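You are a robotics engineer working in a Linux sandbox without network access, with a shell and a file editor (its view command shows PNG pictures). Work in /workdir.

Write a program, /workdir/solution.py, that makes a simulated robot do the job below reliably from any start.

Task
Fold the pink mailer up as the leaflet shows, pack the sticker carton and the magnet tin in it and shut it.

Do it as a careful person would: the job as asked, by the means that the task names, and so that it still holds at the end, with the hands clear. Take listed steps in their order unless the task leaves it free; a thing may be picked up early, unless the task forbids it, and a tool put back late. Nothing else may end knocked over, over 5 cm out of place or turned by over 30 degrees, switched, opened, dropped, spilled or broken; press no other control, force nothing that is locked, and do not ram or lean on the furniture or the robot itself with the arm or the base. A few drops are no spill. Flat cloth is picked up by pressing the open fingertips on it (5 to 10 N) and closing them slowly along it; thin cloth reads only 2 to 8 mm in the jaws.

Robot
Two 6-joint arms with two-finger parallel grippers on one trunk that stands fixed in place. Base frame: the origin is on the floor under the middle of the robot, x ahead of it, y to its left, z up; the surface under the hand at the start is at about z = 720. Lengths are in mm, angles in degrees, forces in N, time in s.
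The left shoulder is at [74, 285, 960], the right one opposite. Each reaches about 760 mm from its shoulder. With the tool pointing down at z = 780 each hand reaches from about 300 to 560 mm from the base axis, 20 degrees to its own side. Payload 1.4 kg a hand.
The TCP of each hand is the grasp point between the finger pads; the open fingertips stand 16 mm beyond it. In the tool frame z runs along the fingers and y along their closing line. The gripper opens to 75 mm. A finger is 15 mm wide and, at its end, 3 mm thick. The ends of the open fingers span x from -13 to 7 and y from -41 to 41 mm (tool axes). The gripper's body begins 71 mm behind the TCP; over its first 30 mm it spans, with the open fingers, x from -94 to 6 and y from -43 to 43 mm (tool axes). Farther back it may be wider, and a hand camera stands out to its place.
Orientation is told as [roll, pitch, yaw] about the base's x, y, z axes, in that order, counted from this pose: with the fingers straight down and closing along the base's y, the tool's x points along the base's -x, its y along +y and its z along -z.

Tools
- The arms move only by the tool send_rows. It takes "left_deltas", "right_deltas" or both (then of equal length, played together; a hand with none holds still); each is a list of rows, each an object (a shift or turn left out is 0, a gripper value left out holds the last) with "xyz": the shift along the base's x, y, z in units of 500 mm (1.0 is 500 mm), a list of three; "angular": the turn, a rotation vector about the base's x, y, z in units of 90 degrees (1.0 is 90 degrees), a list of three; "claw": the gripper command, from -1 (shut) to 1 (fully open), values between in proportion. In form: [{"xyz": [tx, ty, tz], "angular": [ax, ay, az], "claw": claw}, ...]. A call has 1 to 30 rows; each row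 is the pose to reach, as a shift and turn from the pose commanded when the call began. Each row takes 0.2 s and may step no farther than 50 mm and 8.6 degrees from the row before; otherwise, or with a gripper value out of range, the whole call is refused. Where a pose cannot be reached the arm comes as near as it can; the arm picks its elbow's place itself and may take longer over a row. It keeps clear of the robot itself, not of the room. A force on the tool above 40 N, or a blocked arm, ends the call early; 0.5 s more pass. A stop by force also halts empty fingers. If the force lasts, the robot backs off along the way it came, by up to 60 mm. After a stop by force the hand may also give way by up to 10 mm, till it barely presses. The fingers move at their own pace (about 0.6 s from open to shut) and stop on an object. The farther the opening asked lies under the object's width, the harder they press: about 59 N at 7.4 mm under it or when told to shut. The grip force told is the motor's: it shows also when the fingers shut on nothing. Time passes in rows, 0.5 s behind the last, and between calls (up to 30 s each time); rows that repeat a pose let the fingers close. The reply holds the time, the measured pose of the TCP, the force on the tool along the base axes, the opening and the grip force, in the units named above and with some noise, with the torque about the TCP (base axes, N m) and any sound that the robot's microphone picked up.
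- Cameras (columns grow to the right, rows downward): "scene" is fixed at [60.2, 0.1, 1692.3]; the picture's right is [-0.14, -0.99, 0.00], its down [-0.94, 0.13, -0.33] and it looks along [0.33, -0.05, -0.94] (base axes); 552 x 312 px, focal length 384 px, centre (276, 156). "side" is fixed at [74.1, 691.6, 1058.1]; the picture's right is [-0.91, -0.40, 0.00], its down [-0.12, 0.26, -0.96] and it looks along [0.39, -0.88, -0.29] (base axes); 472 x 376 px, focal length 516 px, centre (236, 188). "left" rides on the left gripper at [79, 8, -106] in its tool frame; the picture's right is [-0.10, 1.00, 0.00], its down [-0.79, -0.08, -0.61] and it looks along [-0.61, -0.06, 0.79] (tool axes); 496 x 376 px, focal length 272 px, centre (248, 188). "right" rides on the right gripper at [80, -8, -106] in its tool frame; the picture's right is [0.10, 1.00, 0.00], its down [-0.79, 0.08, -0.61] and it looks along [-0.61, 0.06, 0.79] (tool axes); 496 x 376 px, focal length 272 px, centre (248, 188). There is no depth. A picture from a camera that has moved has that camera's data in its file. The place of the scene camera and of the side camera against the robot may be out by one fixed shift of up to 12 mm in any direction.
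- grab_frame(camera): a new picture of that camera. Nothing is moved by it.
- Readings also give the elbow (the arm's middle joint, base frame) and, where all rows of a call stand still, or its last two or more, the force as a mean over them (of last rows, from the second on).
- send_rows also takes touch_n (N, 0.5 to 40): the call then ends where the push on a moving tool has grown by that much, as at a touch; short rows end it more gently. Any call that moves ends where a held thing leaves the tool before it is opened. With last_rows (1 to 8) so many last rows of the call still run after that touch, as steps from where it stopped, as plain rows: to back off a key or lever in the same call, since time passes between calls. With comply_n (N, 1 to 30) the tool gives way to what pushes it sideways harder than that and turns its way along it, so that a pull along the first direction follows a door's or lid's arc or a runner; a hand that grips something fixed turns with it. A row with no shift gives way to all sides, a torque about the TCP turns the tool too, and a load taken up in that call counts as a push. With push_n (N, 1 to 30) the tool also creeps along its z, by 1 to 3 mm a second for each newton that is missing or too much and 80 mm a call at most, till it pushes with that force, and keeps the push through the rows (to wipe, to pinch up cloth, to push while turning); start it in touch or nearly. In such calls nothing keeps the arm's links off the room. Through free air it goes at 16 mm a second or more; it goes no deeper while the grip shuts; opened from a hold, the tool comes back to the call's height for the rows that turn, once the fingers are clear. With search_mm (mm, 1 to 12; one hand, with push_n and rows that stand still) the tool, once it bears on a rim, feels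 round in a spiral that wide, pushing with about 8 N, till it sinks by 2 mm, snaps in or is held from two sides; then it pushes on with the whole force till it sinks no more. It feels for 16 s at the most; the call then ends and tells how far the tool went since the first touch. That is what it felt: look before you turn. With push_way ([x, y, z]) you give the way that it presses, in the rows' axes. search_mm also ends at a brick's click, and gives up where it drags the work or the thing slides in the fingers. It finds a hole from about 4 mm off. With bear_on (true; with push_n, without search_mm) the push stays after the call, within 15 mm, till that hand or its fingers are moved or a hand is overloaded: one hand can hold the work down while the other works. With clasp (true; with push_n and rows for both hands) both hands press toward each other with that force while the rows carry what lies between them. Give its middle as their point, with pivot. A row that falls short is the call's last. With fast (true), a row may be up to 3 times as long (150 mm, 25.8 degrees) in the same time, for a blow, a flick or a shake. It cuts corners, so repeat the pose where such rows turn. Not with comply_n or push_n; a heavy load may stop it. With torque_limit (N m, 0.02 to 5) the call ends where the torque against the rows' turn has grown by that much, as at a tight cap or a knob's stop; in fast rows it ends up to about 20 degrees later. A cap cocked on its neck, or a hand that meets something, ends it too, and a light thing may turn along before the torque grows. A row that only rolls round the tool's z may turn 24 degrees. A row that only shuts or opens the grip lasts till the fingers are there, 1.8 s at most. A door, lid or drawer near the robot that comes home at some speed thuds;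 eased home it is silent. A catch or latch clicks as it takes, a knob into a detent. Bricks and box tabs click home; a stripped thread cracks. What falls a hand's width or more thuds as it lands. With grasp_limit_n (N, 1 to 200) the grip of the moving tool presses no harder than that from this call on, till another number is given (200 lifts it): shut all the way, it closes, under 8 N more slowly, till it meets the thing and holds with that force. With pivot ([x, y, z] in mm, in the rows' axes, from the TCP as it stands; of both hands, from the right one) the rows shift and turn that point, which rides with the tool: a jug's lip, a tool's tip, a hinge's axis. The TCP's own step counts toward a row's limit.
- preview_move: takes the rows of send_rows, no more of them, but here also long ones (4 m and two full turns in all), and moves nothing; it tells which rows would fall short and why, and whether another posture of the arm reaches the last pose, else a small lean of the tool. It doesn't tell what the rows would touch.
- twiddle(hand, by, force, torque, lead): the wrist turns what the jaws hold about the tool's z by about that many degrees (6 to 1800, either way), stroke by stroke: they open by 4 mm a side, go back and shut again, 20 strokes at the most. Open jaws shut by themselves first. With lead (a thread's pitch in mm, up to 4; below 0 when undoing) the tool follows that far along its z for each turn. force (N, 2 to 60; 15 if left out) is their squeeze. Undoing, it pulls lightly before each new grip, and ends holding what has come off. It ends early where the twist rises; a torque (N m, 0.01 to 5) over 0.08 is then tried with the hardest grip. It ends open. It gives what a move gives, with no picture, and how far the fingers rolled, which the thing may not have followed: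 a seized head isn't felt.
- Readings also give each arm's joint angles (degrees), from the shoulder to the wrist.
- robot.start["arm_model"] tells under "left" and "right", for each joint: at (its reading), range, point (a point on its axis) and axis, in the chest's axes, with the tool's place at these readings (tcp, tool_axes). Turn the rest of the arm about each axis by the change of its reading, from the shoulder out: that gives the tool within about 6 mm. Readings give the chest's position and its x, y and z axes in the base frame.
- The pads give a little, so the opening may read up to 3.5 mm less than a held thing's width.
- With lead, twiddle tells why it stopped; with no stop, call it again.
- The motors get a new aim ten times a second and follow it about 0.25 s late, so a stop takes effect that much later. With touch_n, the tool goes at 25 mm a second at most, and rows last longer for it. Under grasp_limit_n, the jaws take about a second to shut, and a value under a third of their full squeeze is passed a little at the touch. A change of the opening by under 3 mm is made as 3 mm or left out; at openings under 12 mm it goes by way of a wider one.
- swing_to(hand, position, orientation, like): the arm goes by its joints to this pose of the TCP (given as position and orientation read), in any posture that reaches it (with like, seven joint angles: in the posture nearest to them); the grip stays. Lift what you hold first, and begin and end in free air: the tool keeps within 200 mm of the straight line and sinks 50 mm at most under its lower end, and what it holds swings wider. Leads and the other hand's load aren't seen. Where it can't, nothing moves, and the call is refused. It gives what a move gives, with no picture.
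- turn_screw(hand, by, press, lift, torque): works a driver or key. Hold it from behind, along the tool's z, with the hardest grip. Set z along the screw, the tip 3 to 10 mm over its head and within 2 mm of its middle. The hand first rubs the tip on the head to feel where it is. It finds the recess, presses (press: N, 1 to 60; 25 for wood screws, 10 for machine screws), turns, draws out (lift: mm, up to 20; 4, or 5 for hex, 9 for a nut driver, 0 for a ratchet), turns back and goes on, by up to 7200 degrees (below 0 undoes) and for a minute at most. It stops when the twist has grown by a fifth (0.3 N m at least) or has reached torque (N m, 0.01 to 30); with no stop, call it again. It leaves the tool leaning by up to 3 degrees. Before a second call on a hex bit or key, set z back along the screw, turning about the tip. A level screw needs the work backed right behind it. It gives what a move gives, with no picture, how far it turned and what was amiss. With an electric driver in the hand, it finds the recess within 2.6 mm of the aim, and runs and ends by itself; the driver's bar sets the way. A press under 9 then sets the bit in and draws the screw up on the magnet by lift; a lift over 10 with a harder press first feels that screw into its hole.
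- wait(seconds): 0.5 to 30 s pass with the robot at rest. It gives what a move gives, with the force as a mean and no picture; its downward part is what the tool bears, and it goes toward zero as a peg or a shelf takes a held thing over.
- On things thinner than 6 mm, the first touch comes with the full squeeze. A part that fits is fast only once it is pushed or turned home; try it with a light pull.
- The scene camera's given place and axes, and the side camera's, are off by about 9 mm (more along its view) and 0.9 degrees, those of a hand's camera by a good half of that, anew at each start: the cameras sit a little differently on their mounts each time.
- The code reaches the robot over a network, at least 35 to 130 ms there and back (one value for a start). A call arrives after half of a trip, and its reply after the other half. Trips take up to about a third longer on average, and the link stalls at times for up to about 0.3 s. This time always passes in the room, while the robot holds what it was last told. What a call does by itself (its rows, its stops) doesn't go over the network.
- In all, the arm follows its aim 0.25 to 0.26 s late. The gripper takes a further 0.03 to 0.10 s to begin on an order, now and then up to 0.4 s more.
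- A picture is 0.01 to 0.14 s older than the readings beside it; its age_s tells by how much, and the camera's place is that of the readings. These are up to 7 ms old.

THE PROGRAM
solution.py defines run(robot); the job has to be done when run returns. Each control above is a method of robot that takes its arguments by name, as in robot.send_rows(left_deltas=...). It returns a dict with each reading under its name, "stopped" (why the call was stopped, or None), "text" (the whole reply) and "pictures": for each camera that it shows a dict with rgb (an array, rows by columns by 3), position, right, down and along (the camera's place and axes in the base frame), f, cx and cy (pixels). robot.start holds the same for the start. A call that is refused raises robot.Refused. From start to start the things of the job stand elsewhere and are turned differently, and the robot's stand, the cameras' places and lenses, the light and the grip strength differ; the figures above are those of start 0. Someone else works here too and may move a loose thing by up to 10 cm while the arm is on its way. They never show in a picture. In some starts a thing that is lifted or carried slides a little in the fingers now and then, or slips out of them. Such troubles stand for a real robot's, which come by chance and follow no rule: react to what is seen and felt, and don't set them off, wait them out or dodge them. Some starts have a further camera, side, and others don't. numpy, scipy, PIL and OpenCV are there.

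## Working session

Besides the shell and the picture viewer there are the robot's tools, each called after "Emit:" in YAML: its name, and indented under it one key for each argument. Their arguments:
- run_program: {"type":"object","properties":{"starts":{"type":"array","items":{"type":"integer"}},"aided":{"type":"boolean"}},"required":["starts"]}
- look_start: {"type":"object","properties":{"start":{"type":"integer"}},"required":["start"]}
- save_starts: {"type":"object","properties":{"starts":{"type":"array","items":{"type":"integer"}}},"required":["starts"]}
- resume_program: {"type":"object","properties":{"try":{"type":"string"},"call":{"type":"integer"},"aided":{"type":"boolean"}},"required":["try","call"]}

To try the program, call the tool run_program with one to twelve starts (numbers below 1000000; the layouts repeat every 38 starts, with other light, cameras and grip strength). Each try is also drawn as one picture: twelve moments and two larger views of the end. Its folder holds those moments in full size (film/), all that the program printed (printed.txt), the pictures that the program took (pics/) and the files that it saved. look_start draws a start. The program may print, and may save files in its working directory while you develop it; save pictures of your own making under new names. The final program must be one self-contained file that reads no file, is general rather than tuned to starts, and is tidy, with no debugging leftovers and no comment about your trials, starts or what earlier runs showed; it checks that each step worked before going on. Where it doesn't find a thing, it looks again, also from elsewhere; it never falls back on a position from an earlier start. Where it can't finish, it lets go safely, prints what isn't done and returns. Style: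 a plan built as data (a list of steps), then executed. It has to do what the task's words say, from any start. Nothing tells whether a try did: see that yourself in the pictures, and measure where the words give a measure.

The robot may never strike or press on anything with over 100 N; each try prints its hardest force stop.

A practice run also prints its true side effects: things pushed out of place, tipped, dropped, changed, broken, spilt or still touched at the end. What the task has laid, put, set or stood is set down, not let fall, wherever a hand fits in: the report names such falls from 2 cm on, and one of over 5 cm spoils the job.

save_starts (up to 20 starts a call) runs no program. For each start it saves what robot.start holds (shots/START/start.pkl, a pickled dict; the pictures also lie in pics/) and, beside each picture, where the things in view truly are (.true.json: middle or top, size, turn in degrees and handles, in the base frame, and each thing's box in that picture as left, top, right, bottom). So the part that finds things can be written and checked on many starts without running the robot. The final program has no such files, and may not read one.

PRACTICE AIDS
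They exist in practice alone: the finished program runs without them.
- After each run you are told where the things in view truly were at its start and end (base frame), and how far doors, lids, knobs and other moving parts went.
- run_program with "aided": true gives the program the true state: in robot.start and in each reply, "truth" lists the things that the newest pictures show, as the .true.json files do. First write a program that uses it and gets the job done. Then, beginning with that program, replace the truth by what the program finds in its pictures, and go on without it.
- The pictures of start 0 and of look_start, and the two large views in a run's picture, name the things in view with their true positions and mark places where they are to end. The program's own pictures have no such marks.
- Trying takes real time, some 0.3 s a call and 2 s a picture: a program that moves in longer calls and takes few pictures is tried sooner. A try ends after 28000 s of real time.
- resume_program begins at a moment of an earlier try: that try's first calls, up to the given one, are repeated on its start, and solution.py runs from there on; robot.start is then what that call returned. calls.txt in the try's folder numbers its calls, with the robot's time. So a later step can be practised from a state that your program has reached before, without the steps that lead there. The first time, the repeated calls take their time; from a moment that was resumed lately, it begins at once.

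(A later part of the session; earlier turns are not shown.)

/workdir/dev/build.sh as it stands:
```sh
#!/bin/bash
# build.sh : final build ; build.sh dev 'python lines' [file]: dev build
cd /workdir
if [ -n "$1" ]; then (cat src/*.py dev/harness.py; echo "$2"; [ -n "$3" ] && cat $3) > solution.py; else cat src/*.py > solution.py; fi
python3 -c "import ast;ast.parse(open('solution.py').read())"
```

```bash
cd /workdir && dev/build.sh && wc solution.py && sed -n 1,520p solution.py
```

```text
 1968 11896 95279 solution.py
"""Folds the pink mailer as its leaflet shows, packs the sticker carton and the magnet tin in it and shuts it.

The mailer is followed as a model of hinged panels that is fitted to the pictures. The arms are soft, so a force is
applied by aiming beyond a pose, and is felt as the lag of the joints. PLAN, at the end, lists the steps.
"""
import contextlib
import itertools
import re
from collections import namedtuple
from functools import partial

import cv2
import numpy as np
from scipy.optimize import least_squares
from scipy.spatial.distance import cdist
from scipy.spatial.transform import Rotation

# ---------------------------------------------------------------- frames

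TABLE_Z = 720.0
UP = np.array([0.0, 0.0, 1.0])
TOOL_DOWN = np.diag([-1.0, 1.0, -1.0])
HANDS = ("left", "right")


def unit(v):
    v = np.asarray(v, float)
    return v / np.linalg.norm(v)


def capped(v, most):
    return v * min(1.0, most / (np.linalg.norm(v) + 1e-9))


def turn(axis, degrees):
    return cv2.Rodrigues(unit(axis) * np.radians(degrees))[0]


def frame(rotation=None, position=(0, 0, 0)):
    result = np.eye(4)
    if rotation is not None:
        result[:3, :3] = rotation
    result[:3, 3] = position
    return result


def inverse(f):
    return frame(f[:3, :3].T, -f[:3, :3].T @ f[:3, 3])


def apply(f, points):
    return np.asarray(points, float) @ f[:3, :3].T + f[:3, 3]


def twist(x):
    """The frame given by a rotation vector in degrees and a shift."""
    return frame(cv2.Rodrigues(np.radians(np.asarray(x[:3], float)))[0], x[3:6])


def turn_about(point, axis, degrees):
    rotation = turn(axis, degrees)
    return frame(rotation, point - rotation @ np.asarray(point, float))


def on_table(x, y, yaw):
    return frame(turn(UP, yaw), (x, y, TABLE_Z))


def yaw_of(f):
    return np.degrees(np.arctan2(f[1, 0], f[0, 0]))


# ---------------------------------------------------------------- the mailer
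# The mailer's frame lies on the table under the middle of its floor, with x
# along its long side and y toward the lid. Outlines are those of the flat blank.

CARD = 2.6
FLOOR_X, FLOOR_Y, WALL = 93.1, 56.5, 59.2
EAR_X, EAR_END = 89.9, 142.2
TOP_X, INNER_X, INNER_END = 152.3, 159.2, 217.0
LID_Y, TUCK_Y, TUCK_END = 115.7, 225.3, 278.0
WING_X, WING_END = 82.0, 131.7
SLOT_X, SLOT_Y = (84.3, 88.7), (18.0, 42.0)


def mirrored(points, sx=1, sy=1):
    return [(sx * x, sy * y) for x, y in points]


def both_halves(points):
    return points + mirrored(points, sx=-1)[::-1]


def mailer_panels():
    """name: (parent, a point of the hinge, the way from the hinge into the panel, outline)."""
    notch = [(10 * np.sin(a), -LID_Y + 10 * np.cos(a)) for a in np.radians([90, 68, 45, 22, 1])]
    corner = [(58.5 + 19 * np.cos(a), TUCK_END - 19 + 19 * np.sin(a)) for a in np.radians([0, 22, 45, 68, 90])]
    panels = {
        "floor": (None, None, None, both_halves([(FLOOR_X, -FLOOR_Y), (FLOOR_X, FLOOR_Y)])),
        "front": ("floor", (0, -FLOOR_Y), (0, -1), both_halves([(EAR_X, -FLOOR_Y), (EAR_X, -LID_Y)] + notch)),
        "back": ("floor", (0, FLOOR_Y), (0, 1), both_halves([(EAR_X, FLOOR_Y), (EAR_X, LID_Y)])),
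        "lid": ("back", (0, LID_Y), (0, 1), both_halves([(WING_X, LID_Y), (WING_X, TUCK_Y)])),
        "tuck": ("lid", (0, TUCK_Y), (0, 1), both_halves([(77.5, TUCK_Y)] + corner)),
    }
    ear = [(EAR_X, 59.8), (138.5, 60.6), (EAR_END, 64.5), (EAR_END, 97.8), (117.3, 111.8), (EAR_X, 113.8)]
    wing = [(WING_X, 117.8), (94, 120.7), (104, 127.2), (113.8, 136.6), (123.7, 151), (WING_END, 164),
            (WING_END, 200.8), (WING_X, 218.3)]
    for s, side in ((-1, "left"), (1, "right")):
        def strip(x0, y0, x1, y1):
            return mirrored([(x0, -y0), (x1, -y1), (x1, y1), (x0, y0)], s)
        panels[side + " outer"] = ("floor", (s * FLOOR_X, 0), (s, 0), strip(FLOOR_X, 58, TOP_X, 58))
        panels[side + " top"] = (side + " outer", (s * TOP_X, 0), (s, 0), strip(TOP_X, 54.8, INNER_X, 54.6))
        panels[side + " inner"] = (side + " top", (s * INNER_X, 0), (s, 0), strip(INNER_X, 54.6, INNER_END, 51.8))
        panels[side + " front ear"] = ("front", (s * EAR_X, 0), (s, 0), mirrored(ear, s, -1))
        panels[side + " back ear"] = ("back", (s * EAR_X, 0), (s, 0), mirrored(ear, s))
        panels[side + " wing"] = ("lid", (s * WING_X, 0), (s, 0), mirrored(wing, s))
    return panels


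PANELS = mailer_panels()
SLOTS = [mirrored([(SLOT_X[0], SLOT_Y[0]), (SLOT_X[1], SLOT_Y[0]), (SLOT_X[1], SLOT_Y[1]), (SLOT_X[0], SLOT_Y[1])],
                  sx, sy) for sx in (-1, 1) for sy in (-1, 1)]


NAMES = list(PANELS)
SIDE_PARTS = ("outer", "top", "inner", "front ear", "back ear")


class Mailer:
    """Where the mailer lies and how far each crease is folded, named by the panel beyond it."""

    def __init__(self, place, angles=None):
        self.place = place
        self.angles = dict.fromkeys(NAMES[1:], 0.0) | (angles or {})

    def but(self, angles=None, place=None):
        return Mailer(self.place if place is None else place, self.angles | (angles or {}))

    def frames(self):
        """For each panel, the frame that takes it from the flat blank to where it is."""
        frames = {"floor": self.place}
        for name, angle in self.angles.items():
            parent, hinge, way, _ = PANELS[name]
            frames[name] = frames[parent] @ turn_about((*hinge, CARD / 2), (way[1], -way[0], 0), angle)
        return frames

    def outlines(self):
        return [apply(f, [(x, y, CARD / 2) for x, y in PANELS[name][3]]) for name, f in self.frames().items()]

# ---------------------------------------------------------------- pictures

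MAP_SCALE, MAP_ORIGIN = 4.0, np.array([-240.0, -140.0])


def panel_map():
    """A picture of the flat blank that holds each panel's number, from 1."""
    numbers = np.zeros((int(440 * MAP_SCALE), int(480 * MAP_SCALE)), np.uint8)
    outlines = [(n, panel[3]) for n, panel in enumerate(PANELS.values(), 1)] + [(0, slot) for slot in SLOTS]
    for number, outline in outlines:
        cv2.fillPoly(numbers, [np.round((outline - MAP_ORIGIN) * MAP_SCALE).astype(np.int32)], number)
    return numbers


PANEL_MAP = panel_map()


def panel_at(xy):
    cells = np.round((xy - MAP_ORIGIN) * MAP_SCALE)
    cells = np.clip(np.nan_to_num(cells), 0, np.array(PANEL_MAP.shape[::-1]) - 1).astype(int)
    return PANEL_MAP[cells[..., 1], cells[..., 0]]


def rim_points(spacing=4.0):
    """Points on the panels' outlines: panel index, place, outward normal, and whether the card is cut there."""
    rows = []
    for index, outline in [(n, panel[3]) for n, panel in enumerate(PANELS.values())] + [(0, slot) for slot in SLOTS]:
        corners = np.array(outline, float)
        for a, b in zip(corners, np.roll(corners, -1, 0)):
            count = int(round(np.linalg.norm(b - a) / spacing))
            for point in a + (b - a) * (np.arange(count)[:, None] + 0.5) / max(count, 1):
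                for normal in (unit([a[1] - b[1], b[0] - a[0]]) * sign for sign in (1, -1)):
                    if panel_at(point - 0.8 * normal) == index + 1 != panel_at(point + 0.8 * normal):
                        rows.append((index, *point, 0, *normal, 0, panel_at(point + 0.8 * normal) == 0))
    rows = np.array(rows)
    return rows[:, 0].astype(int), rows[:, 1:4], rows[:, 4:7], rows[:, 7] > 0


RIM_PANEL, RIM_POINT, RIM_NORMAL, RIM_CUT = rim_points()


class Picture:
    """A picture with its camera, whose frame has x to the right, y down and z along the view."""

    def __init__(self, shot, level=None):
        self.rgb = np.asarray(shot["rgb"], np.float32)
        axes = np.column_stack([shot["right"], shot["down"], shot["along"]])
        self.camera = frame(Rotation.from_matrix(axes).as_matrix(), shot["position"])
        self.focal, self.centre = shot["f"], np.array([shot["cx"], shot["cy"]]) - 0.5
        self.pink = self.rgb @ np.float32([1, -2, 1])
        self.soft = cv2.GaussianBlur(self.rgb, (0, 0), 1)
        self.pinkness = self.soft @ np.float32([1, -2, 1]) / (self.soft.sum(2) + 60)
        self.level = np.percentile(self.pinkness, 98.5) - 0.055 if level is None else level
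        self.free = np.ones(self.pink.shape, np.float32)
        self.slack = (0.15, 0.7)

    @property
    def eye(self):
        return self.camera[:3, 3]

    def project(self, points, camera=None):
        local = apply(inverse(self.camera if camera is None else camera), points)
        return self.centre + self.focal * local[..., :2] / np.maximum(local[..., 2:], 1.0)

    def ray(self, pixel, camera=None):
        offset = (np.asarray(pixel, float) - self.centre) / self.focal
        rotation = (self.camera if camera is None else camera)[:3, :3]
        return np.concatenate([offset, np.ones_like(offset[..., :1])], -1) @ rotation.T

    def on_level(self, pixel, z):
        return to_level(self.eye, self.ray(pixel), z)

    def evidence(self):
        """1 where the mailer shows, -1 where the table or the room's floor does, 0 elsewhere."""
        pink = self.pinkness > self.level
        tinted = self.soft @ np.float32([1, 0, -1]) > 0.07 * self.soft.sum(2)
        return self.free * (pink.astype(np.float32) - (tinted & ~pink))

    def covered(self, outlines, camera=None):
        mask = np.zeros(self.pink.shape, np.uint8)
        for outline in outlines:
            cv2.fillPoly(mask, [np.clip(self.project(outline, camera) * 8, -3e4, 3e4).astype(np.int32)], 1, shift=3)
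        return mask


def to_level(eye, rays, z):
    return eye + rays * (z - eye[2]) / np.minimum(rays[..., 2:], -1e-3)


def sample(image, pixels):
    pixels = np.clip(pixels, -50, 5000).astype(np.float32)
    if pixels.ndim == 2:
        return sample(image, pixels[:, None])[:, 0]
    return cv2.remap(image, pixels[..., 0], pixels[..., 1], cv2.INTER_LINEAR, borderValue=0)


def from_above(picture, image, middle, cells, cell, z=TABLE_Z):
    """An image redrawn as a map of a level, with x along its rows and so many cells to each side of a middle."""
    x, y = np.meshgrid(*[middle[k] + np.arange(-cells, cells + 1) * cell for k in (0, 1)])
    return sample(image, picture.project(np.stack([x, y, np.full_like(x, z)], -1)))


def search_mailer(picture, mailer, reach, turns, cell=4.0):
    """The mailer at the place within a reach, and the turn, that fits a picture best."""
    half, spare = int(330 / cell), int(reach / cell)
    middle = mailer.place[:3, 3]
    evidence = from_above(picture, picture.evidence(), middle, half + spare, cell, TABLE_Z + CARD / 2)
    best = (-np.inf, None)
    for yaw in yaw_of(mailer.place) + np.asarray(turns):
        shape = np.zeros((2 * half + 1,) * 2, np.float32)
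        for outline in mailer.but(place=on_table(*middle[:2], yaw)).outlines():
            shadow = to_level(picture.eye, outline - picture.eye, TABLE_Z + CARD / 2) - middle
            cv2.fillPoly(shape, [np.clip(8 * (shadow[:, :2] / cell + half), -3e4, 3e4).astype(np.int32)], 1, shift=3)
        pattern = 1.5 * shape - 0.5 * cv2.dilate(shape, np.ones((9, 9)))
        _, score, _, corner = cv2.minMaxLoc(cv2.matchTemplate(evidence, pattern, cv2.TM_CCORR))
        if score > best[0]:
            best = (score, on_table(*(middle[:2] + (np.array(corner) - spare) * cell), yaw))
    return mailer.but(place=best[1])


def scan_creases(pictures, mailer, ranges):
    """The mailer with the angles, of some ranges or as they are, at which it best covers what is pink."""
    evidences = [picture.evidence() for picture in pictures]
    choices = [{}] + [{name: value for names, value in zip(ranges, values) for name in names.split(", ")}
                      for values in itertools.product(*ranges.values())]

    def score(angles):
        outlines = mailer.but(angles).outlines()
        change = sum(abs(angle - mailer.angles[name]) for name, angle in angles.items())
        return sum(cv2.sumElems(evidence * picture.covered(outlines))[0] for picture, evidence in zip(pictures, evidences)) - change

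    return mailer.but(max(choices, key=score))


def find_steps(picture, pixels, normals, radius):
    """Along each normal, how far off the pink ends and how sharply (0 where it can't be seen)."""
    if not len(pixels):
        return np.zeros(0), np.zeros(0)
    steps = np.arange(-radius - 2.5, radius + 3, 0.5)
    lines = pixels[:, None] + steps[None, :, None] * normals[:, None]
    profile = sample(picture.pink, lines)
    along = normals[:, None, ::-1] * [1, -1]
    profile = (profile + sample(picture.pink, lines + along) + sample(picture.pink, lines - along)) / 3
    kernel = np.float32([[0.5, 1, 1, 0.7, 0, -0.7, -1, -1, -0.5]]) / 3.2
    drop = cv2.filter2D(profile, -1, kernel)
    drop[cv2.erode(sample(picture.free, lines), np.ones((1, 9))) < 0.99] = 0
    weighted = drop * (1 - 0.3 * (steps / (radius + 2.5)) ** 2)
    peak = np.argmax(weighted[:, 4:-4], 1) + 4
    a, b, c = (drop[np.arange(len(peak)), peak + k] for k in (-1, 0, 1))
    offset = steps[peak] + 0.25 * np.clip((a - c) / np.minimum(a - 2 * b + c, -1e-3), -2, 2)
    return offset, np.where((b >= a) & (b >= c) & (a > 0) & (c > 0), b, 0)


def nearest_card(frames, eye, rays):
    """How many ray lengths from an eye each ray first meets the mailer."""
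    nearest = np.full(len(rays), np.inf)
    for number, f in enumerate(frames, 1):
        origin, ways = apply(inverse(f), eye), rays @ f[:3, :3]
        lengths = (CARD * (origin[2] > 0) - origin[2]) / np.where(np.abs(ways[:, 2]) < 1e-9, 1e-9, ways[:, 2])
        hit = (lengths > 0) & (panel_at(origin[:2] + lengths[:, None] * ways[:, :2]) == number)
        nearest = np.where(hit, np.minimum(nearest, lengths), nearest)
    return nearest


def placed(frames, panels, points):
    return np.einsum("nij,nj->ni", frames[panels, :3, :3], points) + frames[panels, :3, 3]


def visible_rim(picture, camera, frames):
    """The rim points at which a picture should show the end of the pink: panel, point, pixel, outward normal."""
    eye = camera[:3, 3]
    upper = np.array([apply(inverse(f), eye)[2] > 0 for f in frames])[RIM_PANEL]
    points = RIM_POINT + np.outer(upper, CARD * UP)
    spots = placed(frames, RIM_PANEL, points)
    pixels = picture.project(spots, camera)

    def moved(step):
        return picture.project(placed(frames, RIM_PANEL, points + step), camera) - pixels

    normals = moved(np.cross(UP, RIM_NORMAL))[:, ::-1] * [1, -1]
    normals /= np.linalg.norm(normals, axis=1, keepdims=True) + 1e-9
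    breadth = (moved(-20 * RIM_NORMAL) * normals).sum(1)
    normals *= -np.sign(breadth)[:, None]
    cut_shows = RIM_CUT & ((moved(np.outer(1 - 2 * upper, CARD * UP)) * normals).sum(1) > 1.3)
    clear = np.isinf(nearest_card(frames, eye, picture.ray(pixels + 2.5 * normals, camera)))
    seen = nearest_card(frames, eye, spots - eye) > 1 - 4 / np.linalg.norm(spots - eye, axis=1)
    keep = seen & (clear | cut_shows) & (np.abs(breadth) > 3) & (sample(picture.free, pixels) > 0.99)
    keep &= (spots - eye) @ camera[:3, 2] > 30
    return RIM_PANEL[keep], points[keep], pixels[keep], normals[keep]


class Fit:
    """The mailer fitted to the pink's edges in some pictures, from a guess and how far that may be off."""

    def __init__(self, pictures, guess, slack=(8.0, 3.0), loose=None, radii=(8, 6, 4, 3, 2)):
        self.pictures, self.guess, self.loose = pictures, guess, loose or {}
        self.spread = np.concatenate([(slack[0], slack[0], slack[1]), list(self.loose.values())]
                                     + [np.repeat(picture.slack, 3) for picture in pictures])
        x = np.zeros(len(self.spread))
        is_angle = (np.arange(len(x)) >= 3) & (np.arange(len(x)) < 3 + len(self.loose))
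        for radius in radii:
            self.match(x, radius)
            result = least_squares(self.misfit, x, loss="cauchy", f_scale=max(0.7, radius / 4), max_nfev=5)
            x = np.where(is_angle, np.clip(result.x, -2.5, 2.5), result.x)
        self.mailer, self.cameras = self.state(x)
        self.found = np.count_nonzero(np.abs(result.fun[:-len(x)]) < 1.2)

    def state(self, x):
        values = x * self.spread
        angles = {name: self.guess.angles[name] + value for name, value in zip(self.loose, values[3:])}
        twists = values[3 + len(self.loose):].reshape(-1, 6)
        return (self.guess.but(angles, self.guess.place @ twist([0, 0, values[2], *values[:2], 0])),
                [picture.camera @ twist(t) for picture, t in zip(self.pictures, twists)])

    def match(self, x, radius):
        mailer, cameras = self.state(x)
        frames = np.array(list(mailer.frames().values()))
        self.marks, self.bars, self.expected = [], [], 0
        for picture, camera in zip(self.pictures, cameras):
            panels, points, pixels, normals = visible_rim(picture, camera, frames)
            self.expected += len(points)
            offset, strength = find_steps(picture, pixels, normals, radius)
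            self.bars.append(max(6.0, 0.25 * np.percentile(np.append(strength, 0), 95)))
            good = strength > self.bars[-1]
            self.marks.append((panels[good], points[good], (pixels + offset[:, None] * normals)[good], normals[good]))

    def misfit(self, x):
        mailer, cameras = self.state(x)
        frames = np.array(list(mailer.frames().values()))
        errors = [((picture.project(placed(frames, panels, points), camera) - pixels) * normals).sum(1)
                  for picture, camera, (panels, points, pixels, normals) in zip(self.pictures, cameras, self.marks)]
        return np.concatenate(errors + [0.5 * x])

    def share(self):
        """How much of the edges that should show was found."""
        return self.found / (self.expected + 3)

    def rescan(self, ranges, before):
        """The mailer with the angles at which its edges show best: as fitted, as before, or anywhere in a lone flap's range."""
        def score(mailer, names):
            frames, total = np.array(list(mailer.frames().values())), 0.0
            for picture, camera, bar, evidence in zip(self.pictures, self.cameras, self.bars, evidences):
                offset, strength = find_steps(picture, *visible_rim(picture, camera, frames)[2:], 3)
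                total += (2 * (strength > bar) * np.exp(-offset ** 2 / 8) - 1).sum()
                total += 0.05 * cv2.sumElems(evidence * picture.covered(mailer.outlines(), camera))[0]
            return total - 0.15 * sum(abs(mailer.angles[name] - before.angles[name]) for name in names)

        best, evidences = self.mailer, [picture.evidence() for picture in self.pictures]
        for group in ranges:
            names = ", ".join(group).split(", ")
            choices = [{}, {name: before.angles[name] for name in names}]
            if len(names) == 1:
                choices += [{names[0]: angle} for angle in np.arange(min(group[names[0]]), max(group[names[0]]) + 1, 6.0)]
            best = max(map(best.but, choices), key=partial(score, names=names))
        return best


def make_out(pictures, before, ranges, fixed):
    """The fit of a mailer that may have been moved, and whose angles may have changed within some groups of ranges."""
    def fitted(guess):
        loose = {name: 4.0 for name, angle in guess.angles.items() if angle and name not in fixed}
        return Fit(pictures, guess, loose=loose | {name: 6.0 for group in ranges for name in ", ".join(group).split(", ")})

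    ranges = [{names: span for names, span in group.items() if fixed.isdisjoint(names.split(", "))} for group in ranges]
    ranges, fits = [group for group in ranges if group], []
    for reach, turns in ((0, None), (40, np.arange(-15, 16, 3)), (140, np.arange(-60, 61, 4)), (280, np.arange(-180, 180, 5))):
        guess = search_mailer(pictures[0], before, reach, turns) if reach else before
        for group in ranges:
            guess = scan_creases(pictures, guess, group)
        fits.append(fitted(guess))
        fit = max(fits, key=Fit.share)
        if fit.share() > (0.7 if reach < 100 else 0.5):
            break
    guess = fit.rescan(ranges, before)
    return fit if guess.angles == fit.mailer.angles else fitted(guess)


# A finger's sections, from its tip back: tool z, least and most tool x, thickness.
FINGER = np.array([(16, -5, 6.5, 2.5), (-4, -22, 6.5, 5), (-24, -38, 6.5, 12), (-40, -56, 6.5, 20), (-60, -92, 6.5, 28)])
GRIPPER_BODY = np.array([(x, y, z) for x in (-94, 7) for y in (-65, 65) for z in (-60, -72)], float)


def finger_section(section, side, width):
    z, x0, x1, thick = section
    return [(x, side * (width / 2 + y), z) for x in (x0, x1) for y in (0, thick)]


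def hide_gripper(picture, tool, width, margin):
    """Marks the part of a picture that a gripper covers as not free."""
    parts = [GRIPPER_BODY] + [np.array(finger_section(a, side, width) + finger_section(b, side, width))
                              for a, b in zip(FINGER, FINGER[1:]) for side in (-1, 1)]
    covered = np.zeros(picture.free.shape, np.uint8)
    for part in parts:
        corners = np.clip(picture.project(apply(tool, part)), -2000, 2000)
        cv2.fillConvexPoly(covered, cv2.convexHull(corners.astype(np.int32)), 1)
    picture.free[cv2.dilate(covered, np.ones((2 * margin + 1,) * 2)) > 0] = 0


def hide_balls(picture, balls):
    ring = np.column_stack([np.cos(np.arange(12) * np.pi / 6), np.sin(np.arange(12) * np.pi / 6)])
    outlines = []
    for ball in balls:
        if (ball[:3] - picture.eye) @ picture.camera[:3, 2] > 1.5 * ball[3]:
            across = np.linalg.svd((ball[:3] - picture.eye)[None])[2][1:]
            outlines.append(ball[:3] + (ball[3] + 3) * ring @ across)
    picture.free[picture.covered(outlines) > 0] = 0


FINGERTIP_MARK = np.array([5.3, 39.7, 16.0])


def find_fingertips(picture, tool):
    """The pixels of the two open fingers' foremost points, or None."""
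    grey = cv2.GaussianBlur(picture.rgb.max(2), (0, 0), 0.7)
    found = []
    for side in (-1, 1):
        u, v = np.round(picture.project(apply(tool, FINGERTIP_MARK * [1, side, 1]))).astype(int)
        patch = cv2.resize(grey[v - 35:v + 60, u - 45:u + 45], None, fx=4, fy=4, interpolation=cv2.INTER_LINEAR)
        dark, light = np.percentile(patch[-60:], 15), np.percentile(patch[:120], 30)
        _, labels, stats, _ = cv2.connectedComponentsWithStats((patch < (dark + light) / 2).astype(np.uint8))
        if light < 1.6 * dark or len(stats) < 2:
            return None
        rows, columns = np.nonzero(labels == 1 + np.argmax(stats[1:, cv2.CC_STAT_AREA]))
        top = rows < rows.min() + 8
        if rows.min() < 8 or np.ptp(columns[top]) > 45:
            return None
        found.append(np.array([u - 45 + columns[top].mean() / 4 - 0.375, v - 35 + rows.min() / 4 - 0.5]))
    return np.array(found)

# ---------------------------------------------------------------- the other things

THING_HEIGHT = 17.0
THING_WIDTH = {"carton": 48.0, "tin": 54.0}
LEAFLET_WIDTH, LEAFLET_LEAN = 420.0, 62.0


def thing_layers(picture, name, free):
    """Three images: where a thing's own colour shows, how light it is, and where neither wood nor pink shows."""
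    red, green, blue = np.log(np.moveaxis(picture.rgb, 2, 0) + 15)
    greener, bluer = (tint - np.median(tint[free]) for tint in (green - red, blue - red))
    foreign = np.clip(np.maximum(greener, bluer - 0.25) / 0.1, 0, 1)
    if name == "carton":
        layers = np.clip((greener - 0.22) / 0.25, 0, 1), red, foreign
    else:
        layers = np.clip((blue - green - 0.2) / 0.2, 0, 1), blue + np.clip(blue - green, 0, 1), foreign
    return [np.where(free, layer, np.median(layer[free])) for layer in layers]


def thing_patterns(name, yaw, cell):
    """What those images are weighted with, round the middle of the thing's top."""
    def zone(least, most):
        inside = np.clip(0.5 + np.minimum(out - least, most - out) / cell, 0, 1)
        return (inside / inside.sum()).astype(np.float32)

    x, y = np.meshgrid(*[np.arange(-int(52 / cell), int(52 / cell) + 1) * cell] * 2)
    if name == "carton":
        along, across = np.abs(np.tensordot(turn(UP, -yaw)[:2, :2], [x, y], 1))
        out = np.maximum(along - 37.5, across - 24)
        return zone(-5.5, 0) - zone(-30, -7), 0.5 * (zone(-10, -5.5) - zone(-5.5, -1.5)), zone(-30, 0)
    out = np.hypot(x, y) - 27
    return 3 * (zone(-30, -6) - zone(-4, 8)), zone(-5, 0) - zone(0, 5), zone(-30, -1)


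def spot_thing(picture, name, middle, reach, level=TABLE_Z):
    """The place of a thing that lies on a level within a reach of a point, and how well it matches, up to about 1."""
    pixels = np.stack(np.meshgrid(*map(np.arange, picture.free.shape[::-1])), -1)
    free = (picture.free > 0) & (picture.on_level(pixels, level)[..., 0] > 170)
    if not free.any():
        return None, 0.0
    layers, yaw = thing_layers(picture, name, free), 90.0
    for cell, spare, turns in ((3.0, int(reach / 3), np.arange(-90, 90, 10)), (1.0, 7, np.arange(-8, 9, 1))):
```

```bash
cd /workdir && sed -n 520,1010p solution.py
```

```text
    for cell, spare, turns in ((3.0, int(reach / 3), np.arange(-90, 90, 10)), (1.0, 7, np.arange(-8, 9, 1))):
        maps = [from_above(picture, layer, middle, int(52 / cell) + spare, cell, level + THING_HEIGHT) for layer in layers]
        matches = []
        for angle in yaw + turns if name == "carton" else [0.0]:
            colour, edge, filled = (cv2.matchTemplate(image, pattern, cv2.TM_CCORR)
                                    for image, pattern in zip(maps, thing_patterns(name, angle, cell)))
            _, score, _, corner = cv2.minMaxLoc(np.minimum(colour, 0.3) + np.minimum(edge, 4 * colour) + 1.5 * (filled - 1))
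            matches.append((score, angle, middle[:2] + (np.array(corner) - spare) * cell))
        score, yaw, middle = max(matches, key=lambda match: match[0])
    return frame(turn(UP, yaw), (*middle, level)), score


def find_leaflet(picture, mailer):
    """The middle of the leaflet's foot, with x pointing away from the robot: the longest step from wood to paper."""
    free = picture.free * (1 - cv2.dilate(picture.covered(mailer.outlines()), np.ones((7, 7))))
    blue = np.log(picture.soft[..., 2] + 10)
    grid = np.stack(np.meshgrid(np.arange(-180, 220, 3.0), np.arange(-600, 601, 6.0), [0.0]), -1)[:, :, 0]
    best = (-np.inf, None)
    for yaw in np.arange(-36, 37, 1.5):
        pixels = picture.project(apply(on_table(670, 0, yaw), grid))
        shade, seen = sample(blue, pixels), sample(free, pixels) > 0.99
        step = (np.clip(shade[:, 4:] - shade[:, :-4], -0.3, 0.3) - 0.08) * seen[:, 4:] * seen[:, :-4]
        _, score, _, (column, row) = cv2.minMaxLoc(cv2.blur(step, (3, int(LEAFLET_WIDTH / 6))))
        if score > best[0]:
            best = (score, on_table(670, 0, yaw) @ frame(position=grid[row, column + 2]))
    return best[1] if best[0] > 0.04 else None

# ---------------------------------------------------------------- the arms

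JOINT_RANGE = np.array([[-148, 173], [-88, 118], [20, 175], [-88, 88], [2, 178], [-118, 118]], float)
JOINT_STIFFNESS = np.array([80, 80, 80, 10, 10, 10]) * 1000.0
JOINT_FRICTION = np.array([4, 5, 4, 1, 0.7, 0.5])
UPPER_ARM, FOREARM, FOREARM_RISE, WRIST = 264.0, 245.0, 60.0, 74.0
WRIST_TO_TCP = np.array([44.0, 0.0, 166.3])
TIP = np.array([0.5, 0.0, 16.0])
FULL_WIDTH = 75.0


class Trouble(Exception):
    """A step that could not be done."""


def spin(axis, degrees):
    """A turn about one of the three coordinate axes."""
    c, s = np.cos(np.radians(degrees)), np.sin(np.radians(degrees))
    i, j = (axis + 1) % 3, (axis + 2) % 3
    rotation = np.eye(3)
    rotation[i, i], rotation[i, j], rotation[j, i], rotation[j, j] = c, -s, s, c
    return rotation


def arm_links(side, q):
    """The frames of turret, upper arm, forearm, wrist, hand and tool; side is 1 on the left and -1 on the right."""
    steps = (((60, 300 * side, 960), 2, -side * q[0]), ((20, 0, 0), 1, q[1]), ((0, 0, UPPER_ARM), 1, q[2]),
             ((-FOREARM_RISE, 0, FOREARM), 1, q[3]), ((0, 0, WRIST), 0, side * (90 - q[4])))
    links = [np.eye(4)]
    for shift, axis, angle in steps:
        links.append(links[-1] @ frame(spin(axis, angle), shift))
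    roll = spin(2, -side * q[5])
    return links[1:] + [links[-1] @ frame(roll, roll @ WRIST_TO_TCP)]


def arm_joints(side, tool):
    """The joint angles that put the tool there, or None beyond the arm's length."""
    x, z = tool[:3, 0], tool[:3, 2]
    wrist = apply(tool, -WRIST_TO_TCP) - (60, 300 * side, 960)
    heading = np.arctan2(wrist[1], wrist[0])
    out, across = np.array([np.cos(heading), np.sin(heading), 0]), np.array([-np.sin(heading), np.cos(heading), 0])
    pitch = np.arctan2(z @ out, z[2]) % (2 * np.pi)
    inward = np.cos(pitch) * out - np.sin(pitch) * UP
    roll = np.arctan2(np.cross(z, inward) @ x, inward @ x)
    r, h = wrist @ out - WRIST * np.sin(pitch) - 20, wrist[2] - WRIST * np.cos(pitch)
    a, b, d = UPPER_ARM, np.hypot(FOREARM, FOREARM_RISE), np.hypot(r, h)
    if not 60 < d < a + b:
        return None
    shoulder = np.arctan2(r, h) - np.arccos((a * a + d * d - b * b) / (2 * a * d))
    elbow = np.pi - np.arccos((a * a + b * b - d * d) / (2 * a * b)) + np.arctan2(FOREARM_RISE, FOREARM)
    return np.degrees([-side * heading, shoulder, elbow, pitch - shoulder - elbow,
                       np.pi / 2 + side * np.arcsin(np.clip(z @ across, -1, 1)), -side * roll])


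HAND_BALLS = np.array([(-70, 18, -92, 27), (-70, -18, -92, 27), (-18, 18, -92, 27), (-18, -18, -92, 27), (-44, 0, -122, 44),
                       (-44, 0, -166, 50), (86, 0, -116, 28), (35, 0, -105, 16)], float)
FINGER_BALLS = np.array([(0, 2, 8, 8), (-8, 3, -10, 15), (-20, 8, -34, 20), (-12, 12, -58, 19), (-42, 12, -52, 19),
                        (-72, 12, -62, 19)], float)


def arm_balls(side, q, width):
    """The arm as balls: middle and radius."""
    links = arm_links(side, q)
    hand = np.vstack([HAND_BALLS] + [(FINGER_BALLS + (0, width / 2, 0, 0)) * (1, s, 1, 1) for s in (-1, 1)])
    joints = [links[1][:3, 3], links[2][:3, 3], apply(links[2], (-60, 0, 50)), links[3][:3, 3], links[4][:3, 3]]
    limbs = [(*(a + (b - a) * k / n), radius) for a, b, radius, n in zip(joints, joints[1:], (50, 50, 40, 48), (7, 2, 6, 2))
             for k in range(n)]
    return np.vstack([np.column_stack([apply(links[-1], hand[:, :3]), hand[:, 3]]), limbs])


def tool_at(tip, pointing, camera_side):
    """The tool's frame with the middle of the fingertips at a point."""
    z = unit(pointing)
    x = unit(camera_side - z * np.dot(camera_side, z))
    rotation = np.column_stack([x, np.cross(z, x), z])
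    return frame(rotation, tip - rotation @ TIP)


def shifted(f, shift):
    return frame(f[:3, :3], f[:3, 3] + shift)


def between(a, b, share):
    rotation = cv2.Rodrigues(cv2.Rodrigues(b[:3, :3] @ a[:3, :3].T)[0] * share)[0] @ a[:3, :3]
    return frame(rotation, a[:3, 3] + share * (b[:3, 3] - a[:3, 3]))


def apart(a, b):
    """The distance and the angle between two frames."""
    cosine = (np.trace(b[:3, :3] @ a[:3, :3].T) - 1) / 2
    return np.linalg.norm(b[:3, 3] - a[:3, 3]), np.degrees(np.arccos(np.clip(cosine, -1, 1)))


def read_pose(reply, hand):
    rotation = Rotation.from_euler("xyz", reply[hand + "_orientation"], degrees=True).as_matrix()
    return frame(rotation @ TOOL_DOWN, reply[hand + "_position"])


class Arm:
    """One arm: what it reads, what it was told, and how the truth differs from both."""

    def __init__(self, name, start):
        self.name, self.side = name, 1 if name == "left" else -1
        self.offsets, self.shift = np.zeros(6), np.zeros(3)
        self.read(start)
        self.command, self.opening = self.reading, FULL_WIDTH
        self.mount = inverse(self.reading) @ Picture(start["pictures"][name]).camera

    def read(self, reply):
        self.reading = read_pose(reply, self.name)
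        self.width = reply[self.name + "_width"]

    def at_joints(self, q):
        return shifted(arm_links(self.side, q + self.offsets)[-1], self.shift)

    def as_true(self, tool):
        q = arm_joints(self.side, tool)
        return tool if q is None else self.at_joints(q)

    def joints_for(self, pose):
        q = arm_joints(self.side, shifted(pose, -self.shift))
        return None if q is None else q - self.offsets

    @property
    def pose(self):
        return self.as_true(self.reading)

    @property
    def aim(self):
        return self.as_true(self.command)

    @property
    def tip(self):
        return apply(self.pose, TIP)

    def balls(self, pose=None, width=None):
        q = self.joints_for(self.pose if pose is None else pose)
        return arm_balls(self.side, q + self.offsets, self.width if width is None else width) + (*self.shift, 0)

    def levers(self, q):
        tip = apply(self.at_joints(q), TIP)
        return np.array([apply(self.at_joints(q + 0.01 * step), TIP) - tip for step in np.eye(6)]) / np.radians(0.01)

    def pressing(self, pose, force):
        """The aim at which the soft arm, held at a pose, presses with a force at its fingertips."""
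        q = self.joints_for(pose)
        if q is None:
            raise Trouble(f"the {self.name} hand cannot reach")
        return self.at_joints(q + np.degrees(self.levers(q) @ force / JOINT_STIFFNESS))

    def push(self):
        """The force with which the fingertips press, told by how far the joints lag."""
        q = self.joints_for(self.pose)
        torques = np.radians(self.joints_for(self.aim) - q) * JOINT_STIFFNESS
        return np.linalg.lstsq(self.levers(q) / JOINT_FRICTION[:, None], torques / JOINT_FRICTION, rcond=None)[0]

    def margin(self, pose):
        """How many degrees the joints stay inside their ranges at a true pose."""
        q = self.joints_for(pose)
        return -90.0 if q is None else min((q - JOINT_RANGE[:, 0]).min(), (JOINT_RANGE[:, 1] - q).min())


class Rig:
    """Moves the hands along true poses and takes pictures with true camera places."""

    def __init__(self, robot):
        self.robot, self.reply = robot, robot.start
        self.arms = {name: Arm(name, robot.start) for name in HANDS}
        self.scene_fix, self.levels, self.clicks = np.eye(4), {}, 0

    def take(self, reply):
        self.reply = reply
        self.clicks += sum(line.count("click") for line in reply["text"].splitlines() if line.startswith("heard"))
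        for arm in self.arms.values():
            arm.read(reply)
        return reply

    def move(self, paths, step=40.0, swing=8.0, hold=0, carrying=False, restore=True, **options):
        """Plays {hand: [pose or (pose, opening), ...]} together. Tells why it stopped early, or None."""
        legs = max(len(path) for path in paths.values())
        now = {name: (self.arms[name].aim, self.arms[name].opening) for name in paths}
        rows = {name: [] for name in paths}
        for leg in range(legs):
            goals = {name: path[min(leg, len(path) - 1)] for name, path in paths.items()}
            goals = {name: goal if isinstance(goal, tuple) else (goal, now[name][1]) for name, goal in goals.items()}
            gaps = np.array([apart(now[name][0], goals[name][0]) for name in paths])
            count = max(1, int(np.ceil((gaps / (step, swing)).max() - 1e-3)))
            for name in paths:
                (a, open_a), (b, open_b) = now[name], goals[name]
                rows[name] += [(between(a, b, share), open_a + share * (open_b - open_a))
                               for share in np.arange(1, count + 1) / count]
            now = goals
        for name in paths:
            rows[name] += rows[name][-1:] * hold
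            if min(self.arms[name].margin(pose) for pose, _ in rows[name]) < -3:
                raise Trouble(f"the {name} hand cannot reach")
        for first in range(0, len(rows[name]), 30):
            stopped = self.send({name: rows[name][first:first + 30] for name in paths}, options, restore)
            if stopped and "left the tool" in stopped and not carrying:
                done = first + int(re.search(r"row (\d+)", stopped + " row 1")[1]) - 1
                return self.move({name: rows[name][done:] for name in paths}, step, swing, **options)
            if stopped:
                return stopped
        return None

    def travel(self, hand, poses, opening):
        """Takes a hand through some poses by its joints, and lets it come to rest."""
        arm = self.arms[hand]
        path, joints = [], [arm.joints_for(pose) for pose in [arm.aim] + poses]
        for a, b in zip(joints, joints[1:]):
            fine = [arm.at_joints(a + share * (b - a)) for share in np.linspace(0, 1, 9)]
            count = int(8 * max((np.array(apart(p, q)) / (45, 8)).max() for p, q in zip(fine, fine[1:]))) + 1
            path += [(arm.at_joints(a + (k + 1) / count * (b - a)), opening) for k in range(count)]
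        return self.move({hand: path}, step=48, swing=8.4, hold=1)

    def send(self, rows, options, restore):
        deltas, ends = {}, {}
        for name, poses in rows.items():
            arm = self.arms[name]
            deltas[name + "_deltas"] = []
            for pose, opening in poses:
                goal = arm_links(arm.side, arm.joints_for(pose))[-1]
                swing = Rotation.from_matrix(goal[:3, :3] @ arm.command[:3, :3].T).as_rotvec(degrees=True)
                deltas[name + "_deltas"].append({"xyz": ((goal[:3, 3] - arm.command[:3, 3]) / 500).tolist(),
                                                 "angular": (swing / 90).tolist(),
                                                 "claw": float(np.clip(2 * opening / FULL_WIDTH - 1, -1, 1))})
            ends[name] = (goal, opening)
        reply = self.take(self.robot.send_rows(**deltas, **options))
        resting = {name: [(arm.aim, arm.opening)] for name, arm in self.arms.items() if name not in rows}
        short = "out of reach" in reply["text"]
        for name, arm in self.arms.items():
            arm.command, arm.opening = ends.get(name, (arm.command, arm.opening))
            if reply["stopped"] or (short and name in rows):
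                self.aim_anew(arm, reply)
        if resting and restore and "left the tool" in (reply["stopped"] or ""):
            self.move(resting, step=12, restore=False)
        return reply["stopped"]

    def aim_anew(self, arm, reply):
        """After a call that ended early, tells an arm to stay where it reads, so that its command is known again."""
        arm.command = read_pose(reply, arm.name)
        arm.opening = min(arm.opening, arm.width) if reply[arm.name + "_grip_force"] > 4 else arm.width
        with contextlib.suppress(self.robot.Refused):
            self.take(self.robot.swing_to(hand=arm.name, position=reply[arm.name + "_position"],
                                          orientation=reply[arm.name + "_orientation"],
                                          like=reply[arm.name + "_joint angles"]))

    def settle(self, goals, within=0.8, tries=3):
        """Trims the commands of hands in free air till they truly stand at their goals."""
        for _ in range(tries):
            errors = {name: goal[:3, 3] - self.arms[name].pose[:3, 3] for name, goal in goals.items()}
            errors = {name: error for name, error in errors.items() if np.linalg.norm(error) > within}
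            if not errors:
                break
            self.move({name: [frame(goals[name][:3, :3], self.arms[name].aim[:3, 3] + error)]
                       for name, error in errors.items()})

    def look(self, name):
        picture = Picture(self.robot.grab_frame(camera=name)["pictures"][name], self.levels.get(name))
        if name in self.arms:
            picture.camera = self.arms[name].pose @ self.arms[name].mount
            hide_gripper(picture, self.arms[name].pose, self.arms[name].width, 6)
        else:
            picture.camera, picture.slack = self.scene_fix @ picture.camera, (0.05, 1.0)
        for arm in self.arms.values():
            if arm.name != name:
                hide_balls(picture, arm.balls())
        return picture

# ---------------------------------------------------------------- calibration

BLANK_MIDDLE = np.array([0.0, 60.0, CARD])
PARKED = {"left": tool_at(np.array([290.0, 380.0, 930.0]), -UP, (-1, 0, 0)),
          "right": tool_at(np.array([290.0, -380.0, 930.0]), -UP, (-1, 0, 0))}


def viewpoints(arm, target):
    """Poses of different lean and roll from which the hand's camera looks at a point."""
    heading = np.degrees(np.arctan2(target[1] - 300 * arm.side, target[0] - 60))
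    poses = []
    for lean, sway, roll in ((10, 0, 0), (5, 20, 55), (25, 20, -10), (25, -20, 10), (5, -20, -55)):
        for stretch, extra in itertools.product((1, 3), range(0, 51, 5)):
            rotation = spin(2, heading) @ spin(1, -lean - extra) @ spin(0, sway) @ TOOL_DOWN @ spin(2, roll)
            camera = target - rotation @ unit([-0.33, 0, 0.94]) * (270 + stretch * extra)
            pose = frame(rotation, camera - rotation @ arm.mount[:3, 3])
            if arm.margin(pose) > 10 and pose[0, 3] > 240 and beam_gap(arm.balls(pose)) > 15:
                poses.append(pose)
                break
    return poses


def fit_arms(rig, views, tips, place):
    """Fits joint offsets, camera mounts and the blank's place to outline and fingertip sightings."""
    mounts = {name: arm.mount for name, arm in rig.arms.items()}
    spread = np.array([0.35, 0.35, 0.4, 2.5, 2.5, 2.5, 0.35, 0.35, 0.35, 4, 4, 4, 4, 4, 2.5])
    marks = FINGERTIP_MARK * [[1, -1, 1], [1, 1, 1]]

    def adopt(x):
        for k, (name, arm) in enumerate(rig.arms.items()):
            part = x[15 * k:15 * k + 15] * spread
            arm.offsets, arm.mount, arm.shift = part[:6], mounts[name] @ twist(part[6:12]), np.zeros(3)
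            usual = shifted(PARKED[name], (30, -180 * arm.side, 0))
            arm.shift = part[12:] - (arm.as_true(usual) - usual)[:3, 3]
        return place @ twist([0, 0, x[30], x[31], x[32], 0])

    def misfit(x):
        blank = adopt(x)
        errors = [x[:30]]
        for name, reading, picture, points, pixels in views:
            camera = rig.arms[name].as_true(reading) @ rig.arms[name].mount
            errors.append((picture.project(apply(blank, points), camera) - pixels).ravel() / 1.5)
        for name, (picture, pixels) in tips.items():
            errors.append((picture.project(marks, rig.arms[name].mount) - pixels).ravel() / 0.5)
        return np.concatenate(errors)

    return adopt(least_squares(misfit, least_squares(misfit, np.zeros(33)).x, loss="soft_l1").x)


def find_blank(picture):
    rough = search_mailer(picture, Mailer(on_table(400, -50, 0)), 360, np.arange(0, 360, 5), 6)
    fit = Fit([picture], Fit([picture], rough, radii=(6, 5, 3)).mailer, radii=(5, 3, 2))
    if fit.share() < 0.5 or fit.found < 120:
        raise Trouble("the blank is not to be seen")
    return fit.mailer


def sight_blank(picture, guess):
    """The camera's place from which the flat blank looks as in a picture, or None; it may be some degrees off."""
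    picture.slack = (4.0, 20.0)
    rough = search_mailer(picture, guess, 70, np.arange(-9, 10, 3))
    fits = []
    for start, radii in ((rough, (16, 12, 8, 5, 3, 2)), (rough, (28, 20, 12, 8, 5, 3, 2)), (guess, (28, 20, 12, 8, 5, 3, 2))):
        fits.append(Fit([picture], start, (8.0, 3.0), radii=radii))
        if fits[-1].share() > 0.6:
            break
    fit = max(fits, key=Fit.share)
    return fit if fit.share() > 0.5 and fit.found > 75 else None


def pink_level(fit):
    """The pinkness halfway between the fitted blank and what lies round it."""
    picture = fit.pictures[0]
    picture.camera = fit.cameras[0]
    inside = picture.covered(fit.mailer.outlines())
    around = cv2.dilate(inside, np.ones((25, 25))) - inside
    return np.mean([np.median(picture.pinkness[mask * picture.free > 0]) for mask in (inside, around)])


def calibrate(rig, guess):
    """Looks at the flat blank from several sides with each hand, and so learns the arms and the cameras."""
    views, tips = [], {}
    for name, arm in rig.arms.items():
        sightings = []
        for pose in viewpoints(arm, apply(guess.place, BLANK_MIDDLE)):
            rig.travel(name, [pose], FULL_WIDTH)
            picture = rig.look(name)
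            hide_gripper(picture, arm.pose, arm.width, 18)
            sightings.append(find_fingertips(picture, arm.pose))
            fit = sight_blank(picture, guess)
            if fit is not None:
                points = fit.marks[0][1][np.linspace(0, len(fit.marks[0][1]) - 1, 12).astype(int)]
                views.append((name, arm.reading, picture, points,
                              picture.project(apply(fit.mailer.place, points), fit.cameras[0])))
                rig.levels[name] = pink_level(fit)
        sightings = [pixels for pixels in sightings if pixels is not None]
        if sum(view[0] == name for view in views) < 3 or not sightings:
            raise Trouble(f"the {name} camera does not make out the blank")
        tips[name] = (picture, np.median(sightings, 0))
        rig.travel(name, [PARKED[name]], FULL_WIDTH)
    picture = rig.look("scene")
    seen = find_blank(picture)
    if np.any(np.array(apart(seen.place, guess.place)) > (14, 2.5)):
        raise Trouble("the blank was moved")
    place = fit_arms(rig, views, tips, guess.place)
    picture.slack, told = (0.9, 10.0), picture.camera
    picture.camera = place @ inverse(seen.place) @ told
    fit = Fit([picture], Mailer(place), (0.1, 0.03), radii=(5, 3, 2))
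    rig.scene_fix = fit.cameras[0] @ inverse(told) @ rig.scene_fix
    rig.levels["scene"] = pink_level(fit)
    return Mailer(place)

# ---------------------------------------------------------------- keeping track and keeping clear

BEAM_X, BEAM_TOP = 160.0, 875.0
WORK_X, HANDS_ROOM = 408.0, (180, 0, 0)
CARD_GRID = np.array([(x, y, CARD / 2) for x in np.arange(-216, 217, 12.0) for y in np.arange(-114, 280, 12.0)])
CARD_PANEL = np.concatenate([panel_at(CARD_GRID[:, :2]).astype(int) - 1, RIM_PANEL[::3]])
CARD_GRID = np.vstack([CARD_GRID, RIM_POINT[::3] + CARD / 2 * UP])[CARD_PANEL >= 0]
CARD_PANEL = CARD_PANEL[CARD_PANEL >= 0]


def card_points(mailer):
    return placed(np.array(list(mailer.frames().values())), CARD_PANEL, CARD_GRID)


def balls_at(points, radius):
    return np.pad(points, ((0, 0), (0, 1)), constant_values=radius)


LEAFLET_GRID = np.array([turn((0, 1, 0), -LEAFLET_LEAN) @ (height, y, -15)
                         for height in range(0, 301, 25) for y in np.linspace(-0.5, 0.5, 18) * LEAFLET_WIDTH])
THING_GRID = np.array([(x, y, THING_HEIGHT / 2) for x in (-28, 0, 28) for y in (-18, 0, 18)])


def gap(balls, others):
    return (cdist(balls[:, :3], others[:, :3]) - balls[:, 3:] - others[:, 3]).min()


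def beam_gap(balls):
    hand = balls[:len(HAND_BALLS) + 2 * len(FINGER_BALLS)]
    return (np.hypot(np.maximum(hand[:, 0] - BEAM_X, 0), np.maximum(hand[:, 2] - BEAM_TOP, 0)) - hand[:, 3]).min()


def other(hand):
    return HANDS[1 - HANDS.index(hand)]


class Job:
    """The robot and what it knows of the things on the table."""

    def __init__(self, robot):
        self.rig = Rig(robot)
        self.arms = self.rig.arms
        self.mailer = self.leaflet = self.carried = None
        self.things, self.packed, self.locked = {}, set(), set()

    def obstacles(self):
        balls = [np.zeros((1, 4))] + [balls_at(apply(place, THING_GRID), 10) for place in self.things.values()]
        if self.mailer is not None:
            balls.append(balls_at(card_points(self.mailer), 3))
        if self.leaflet is not None:
            balls.append(balls_at(apply(self.leaflet, LEAFLET_GRID), 17))
        return np.vstack(balls)

    def station(self, yaw, y=0.0, x=WORK_X, room=HANDS_ROOM):
        """Where the mailer is worked on at some turn: as far out as the arms like it and the leaflet allows."""
        place = on_table(x, y, yaw)
        outline = card_points(self.mailer.but(place=place))
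        points = apply(inverse(self.leaflet), np.vstack([outline, place[:3, 3] + room]))
        points = points[np.abs(points[:, 1]) < LEAFLET_WIDTH / 2 + 40]
        excess = (points[:, 0] - points[:, 2] / np.tan(np.radians(LEAFLET_LEAN))).max(initial=-np.inf) + 14
        return shifted(place, (-max(0.0, excess) / self.leaflet[0, 0], 0, 0))

    def room(self, hand, pose, width, obstacles):
        balls = self.arms[hand].balls(pose, width)
        return min(gap(balls, obstacles), beam_gap(balls) + 10, (balls[:, 2] - balls[:, 3]).min() - TABLE_Z)

    def route(self, hand, goal, width):
        """The shortest of some ways by the joints to a pose that keeps clear of everything."""
        arm = self.arms[hand]
        obstacles = np.vstack([self.obstacles(), self.arms[other(hand)].balls()])
        start, width = arm.aim, max(width, arm.opening)
        needed = min(20, self.room(hand, start, width, obstacles) - 2, self.room(hand, goal, width, obstacles) - 2)

        def ways_out(pose):
            shifts = [(0, 0, 70), (0, 0, 150), (-30, 0, 220), -80 * pose[:3, 2], (0, 110 * arm.side, 60), (-60, 60 * arm.side, 60)]
            return [[]] + [[via] for via in (shifted(pose, shift) for shift in shifts) if arm.margin(via) > 0]

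        def length(poses):
            return sum(np.linalg.norm(b[:3, 3] - a[:3, 3]) + 20 for a, b in zip([start] + poses, poses))

        routes = [first + middle + last + [goal] for first in ways_out(start) for last in ways_out(goal)
                  for middle in ([], [shifted(PARKED[hand], (0, 0, 60))])]
        best = (-np.inf, None)
```

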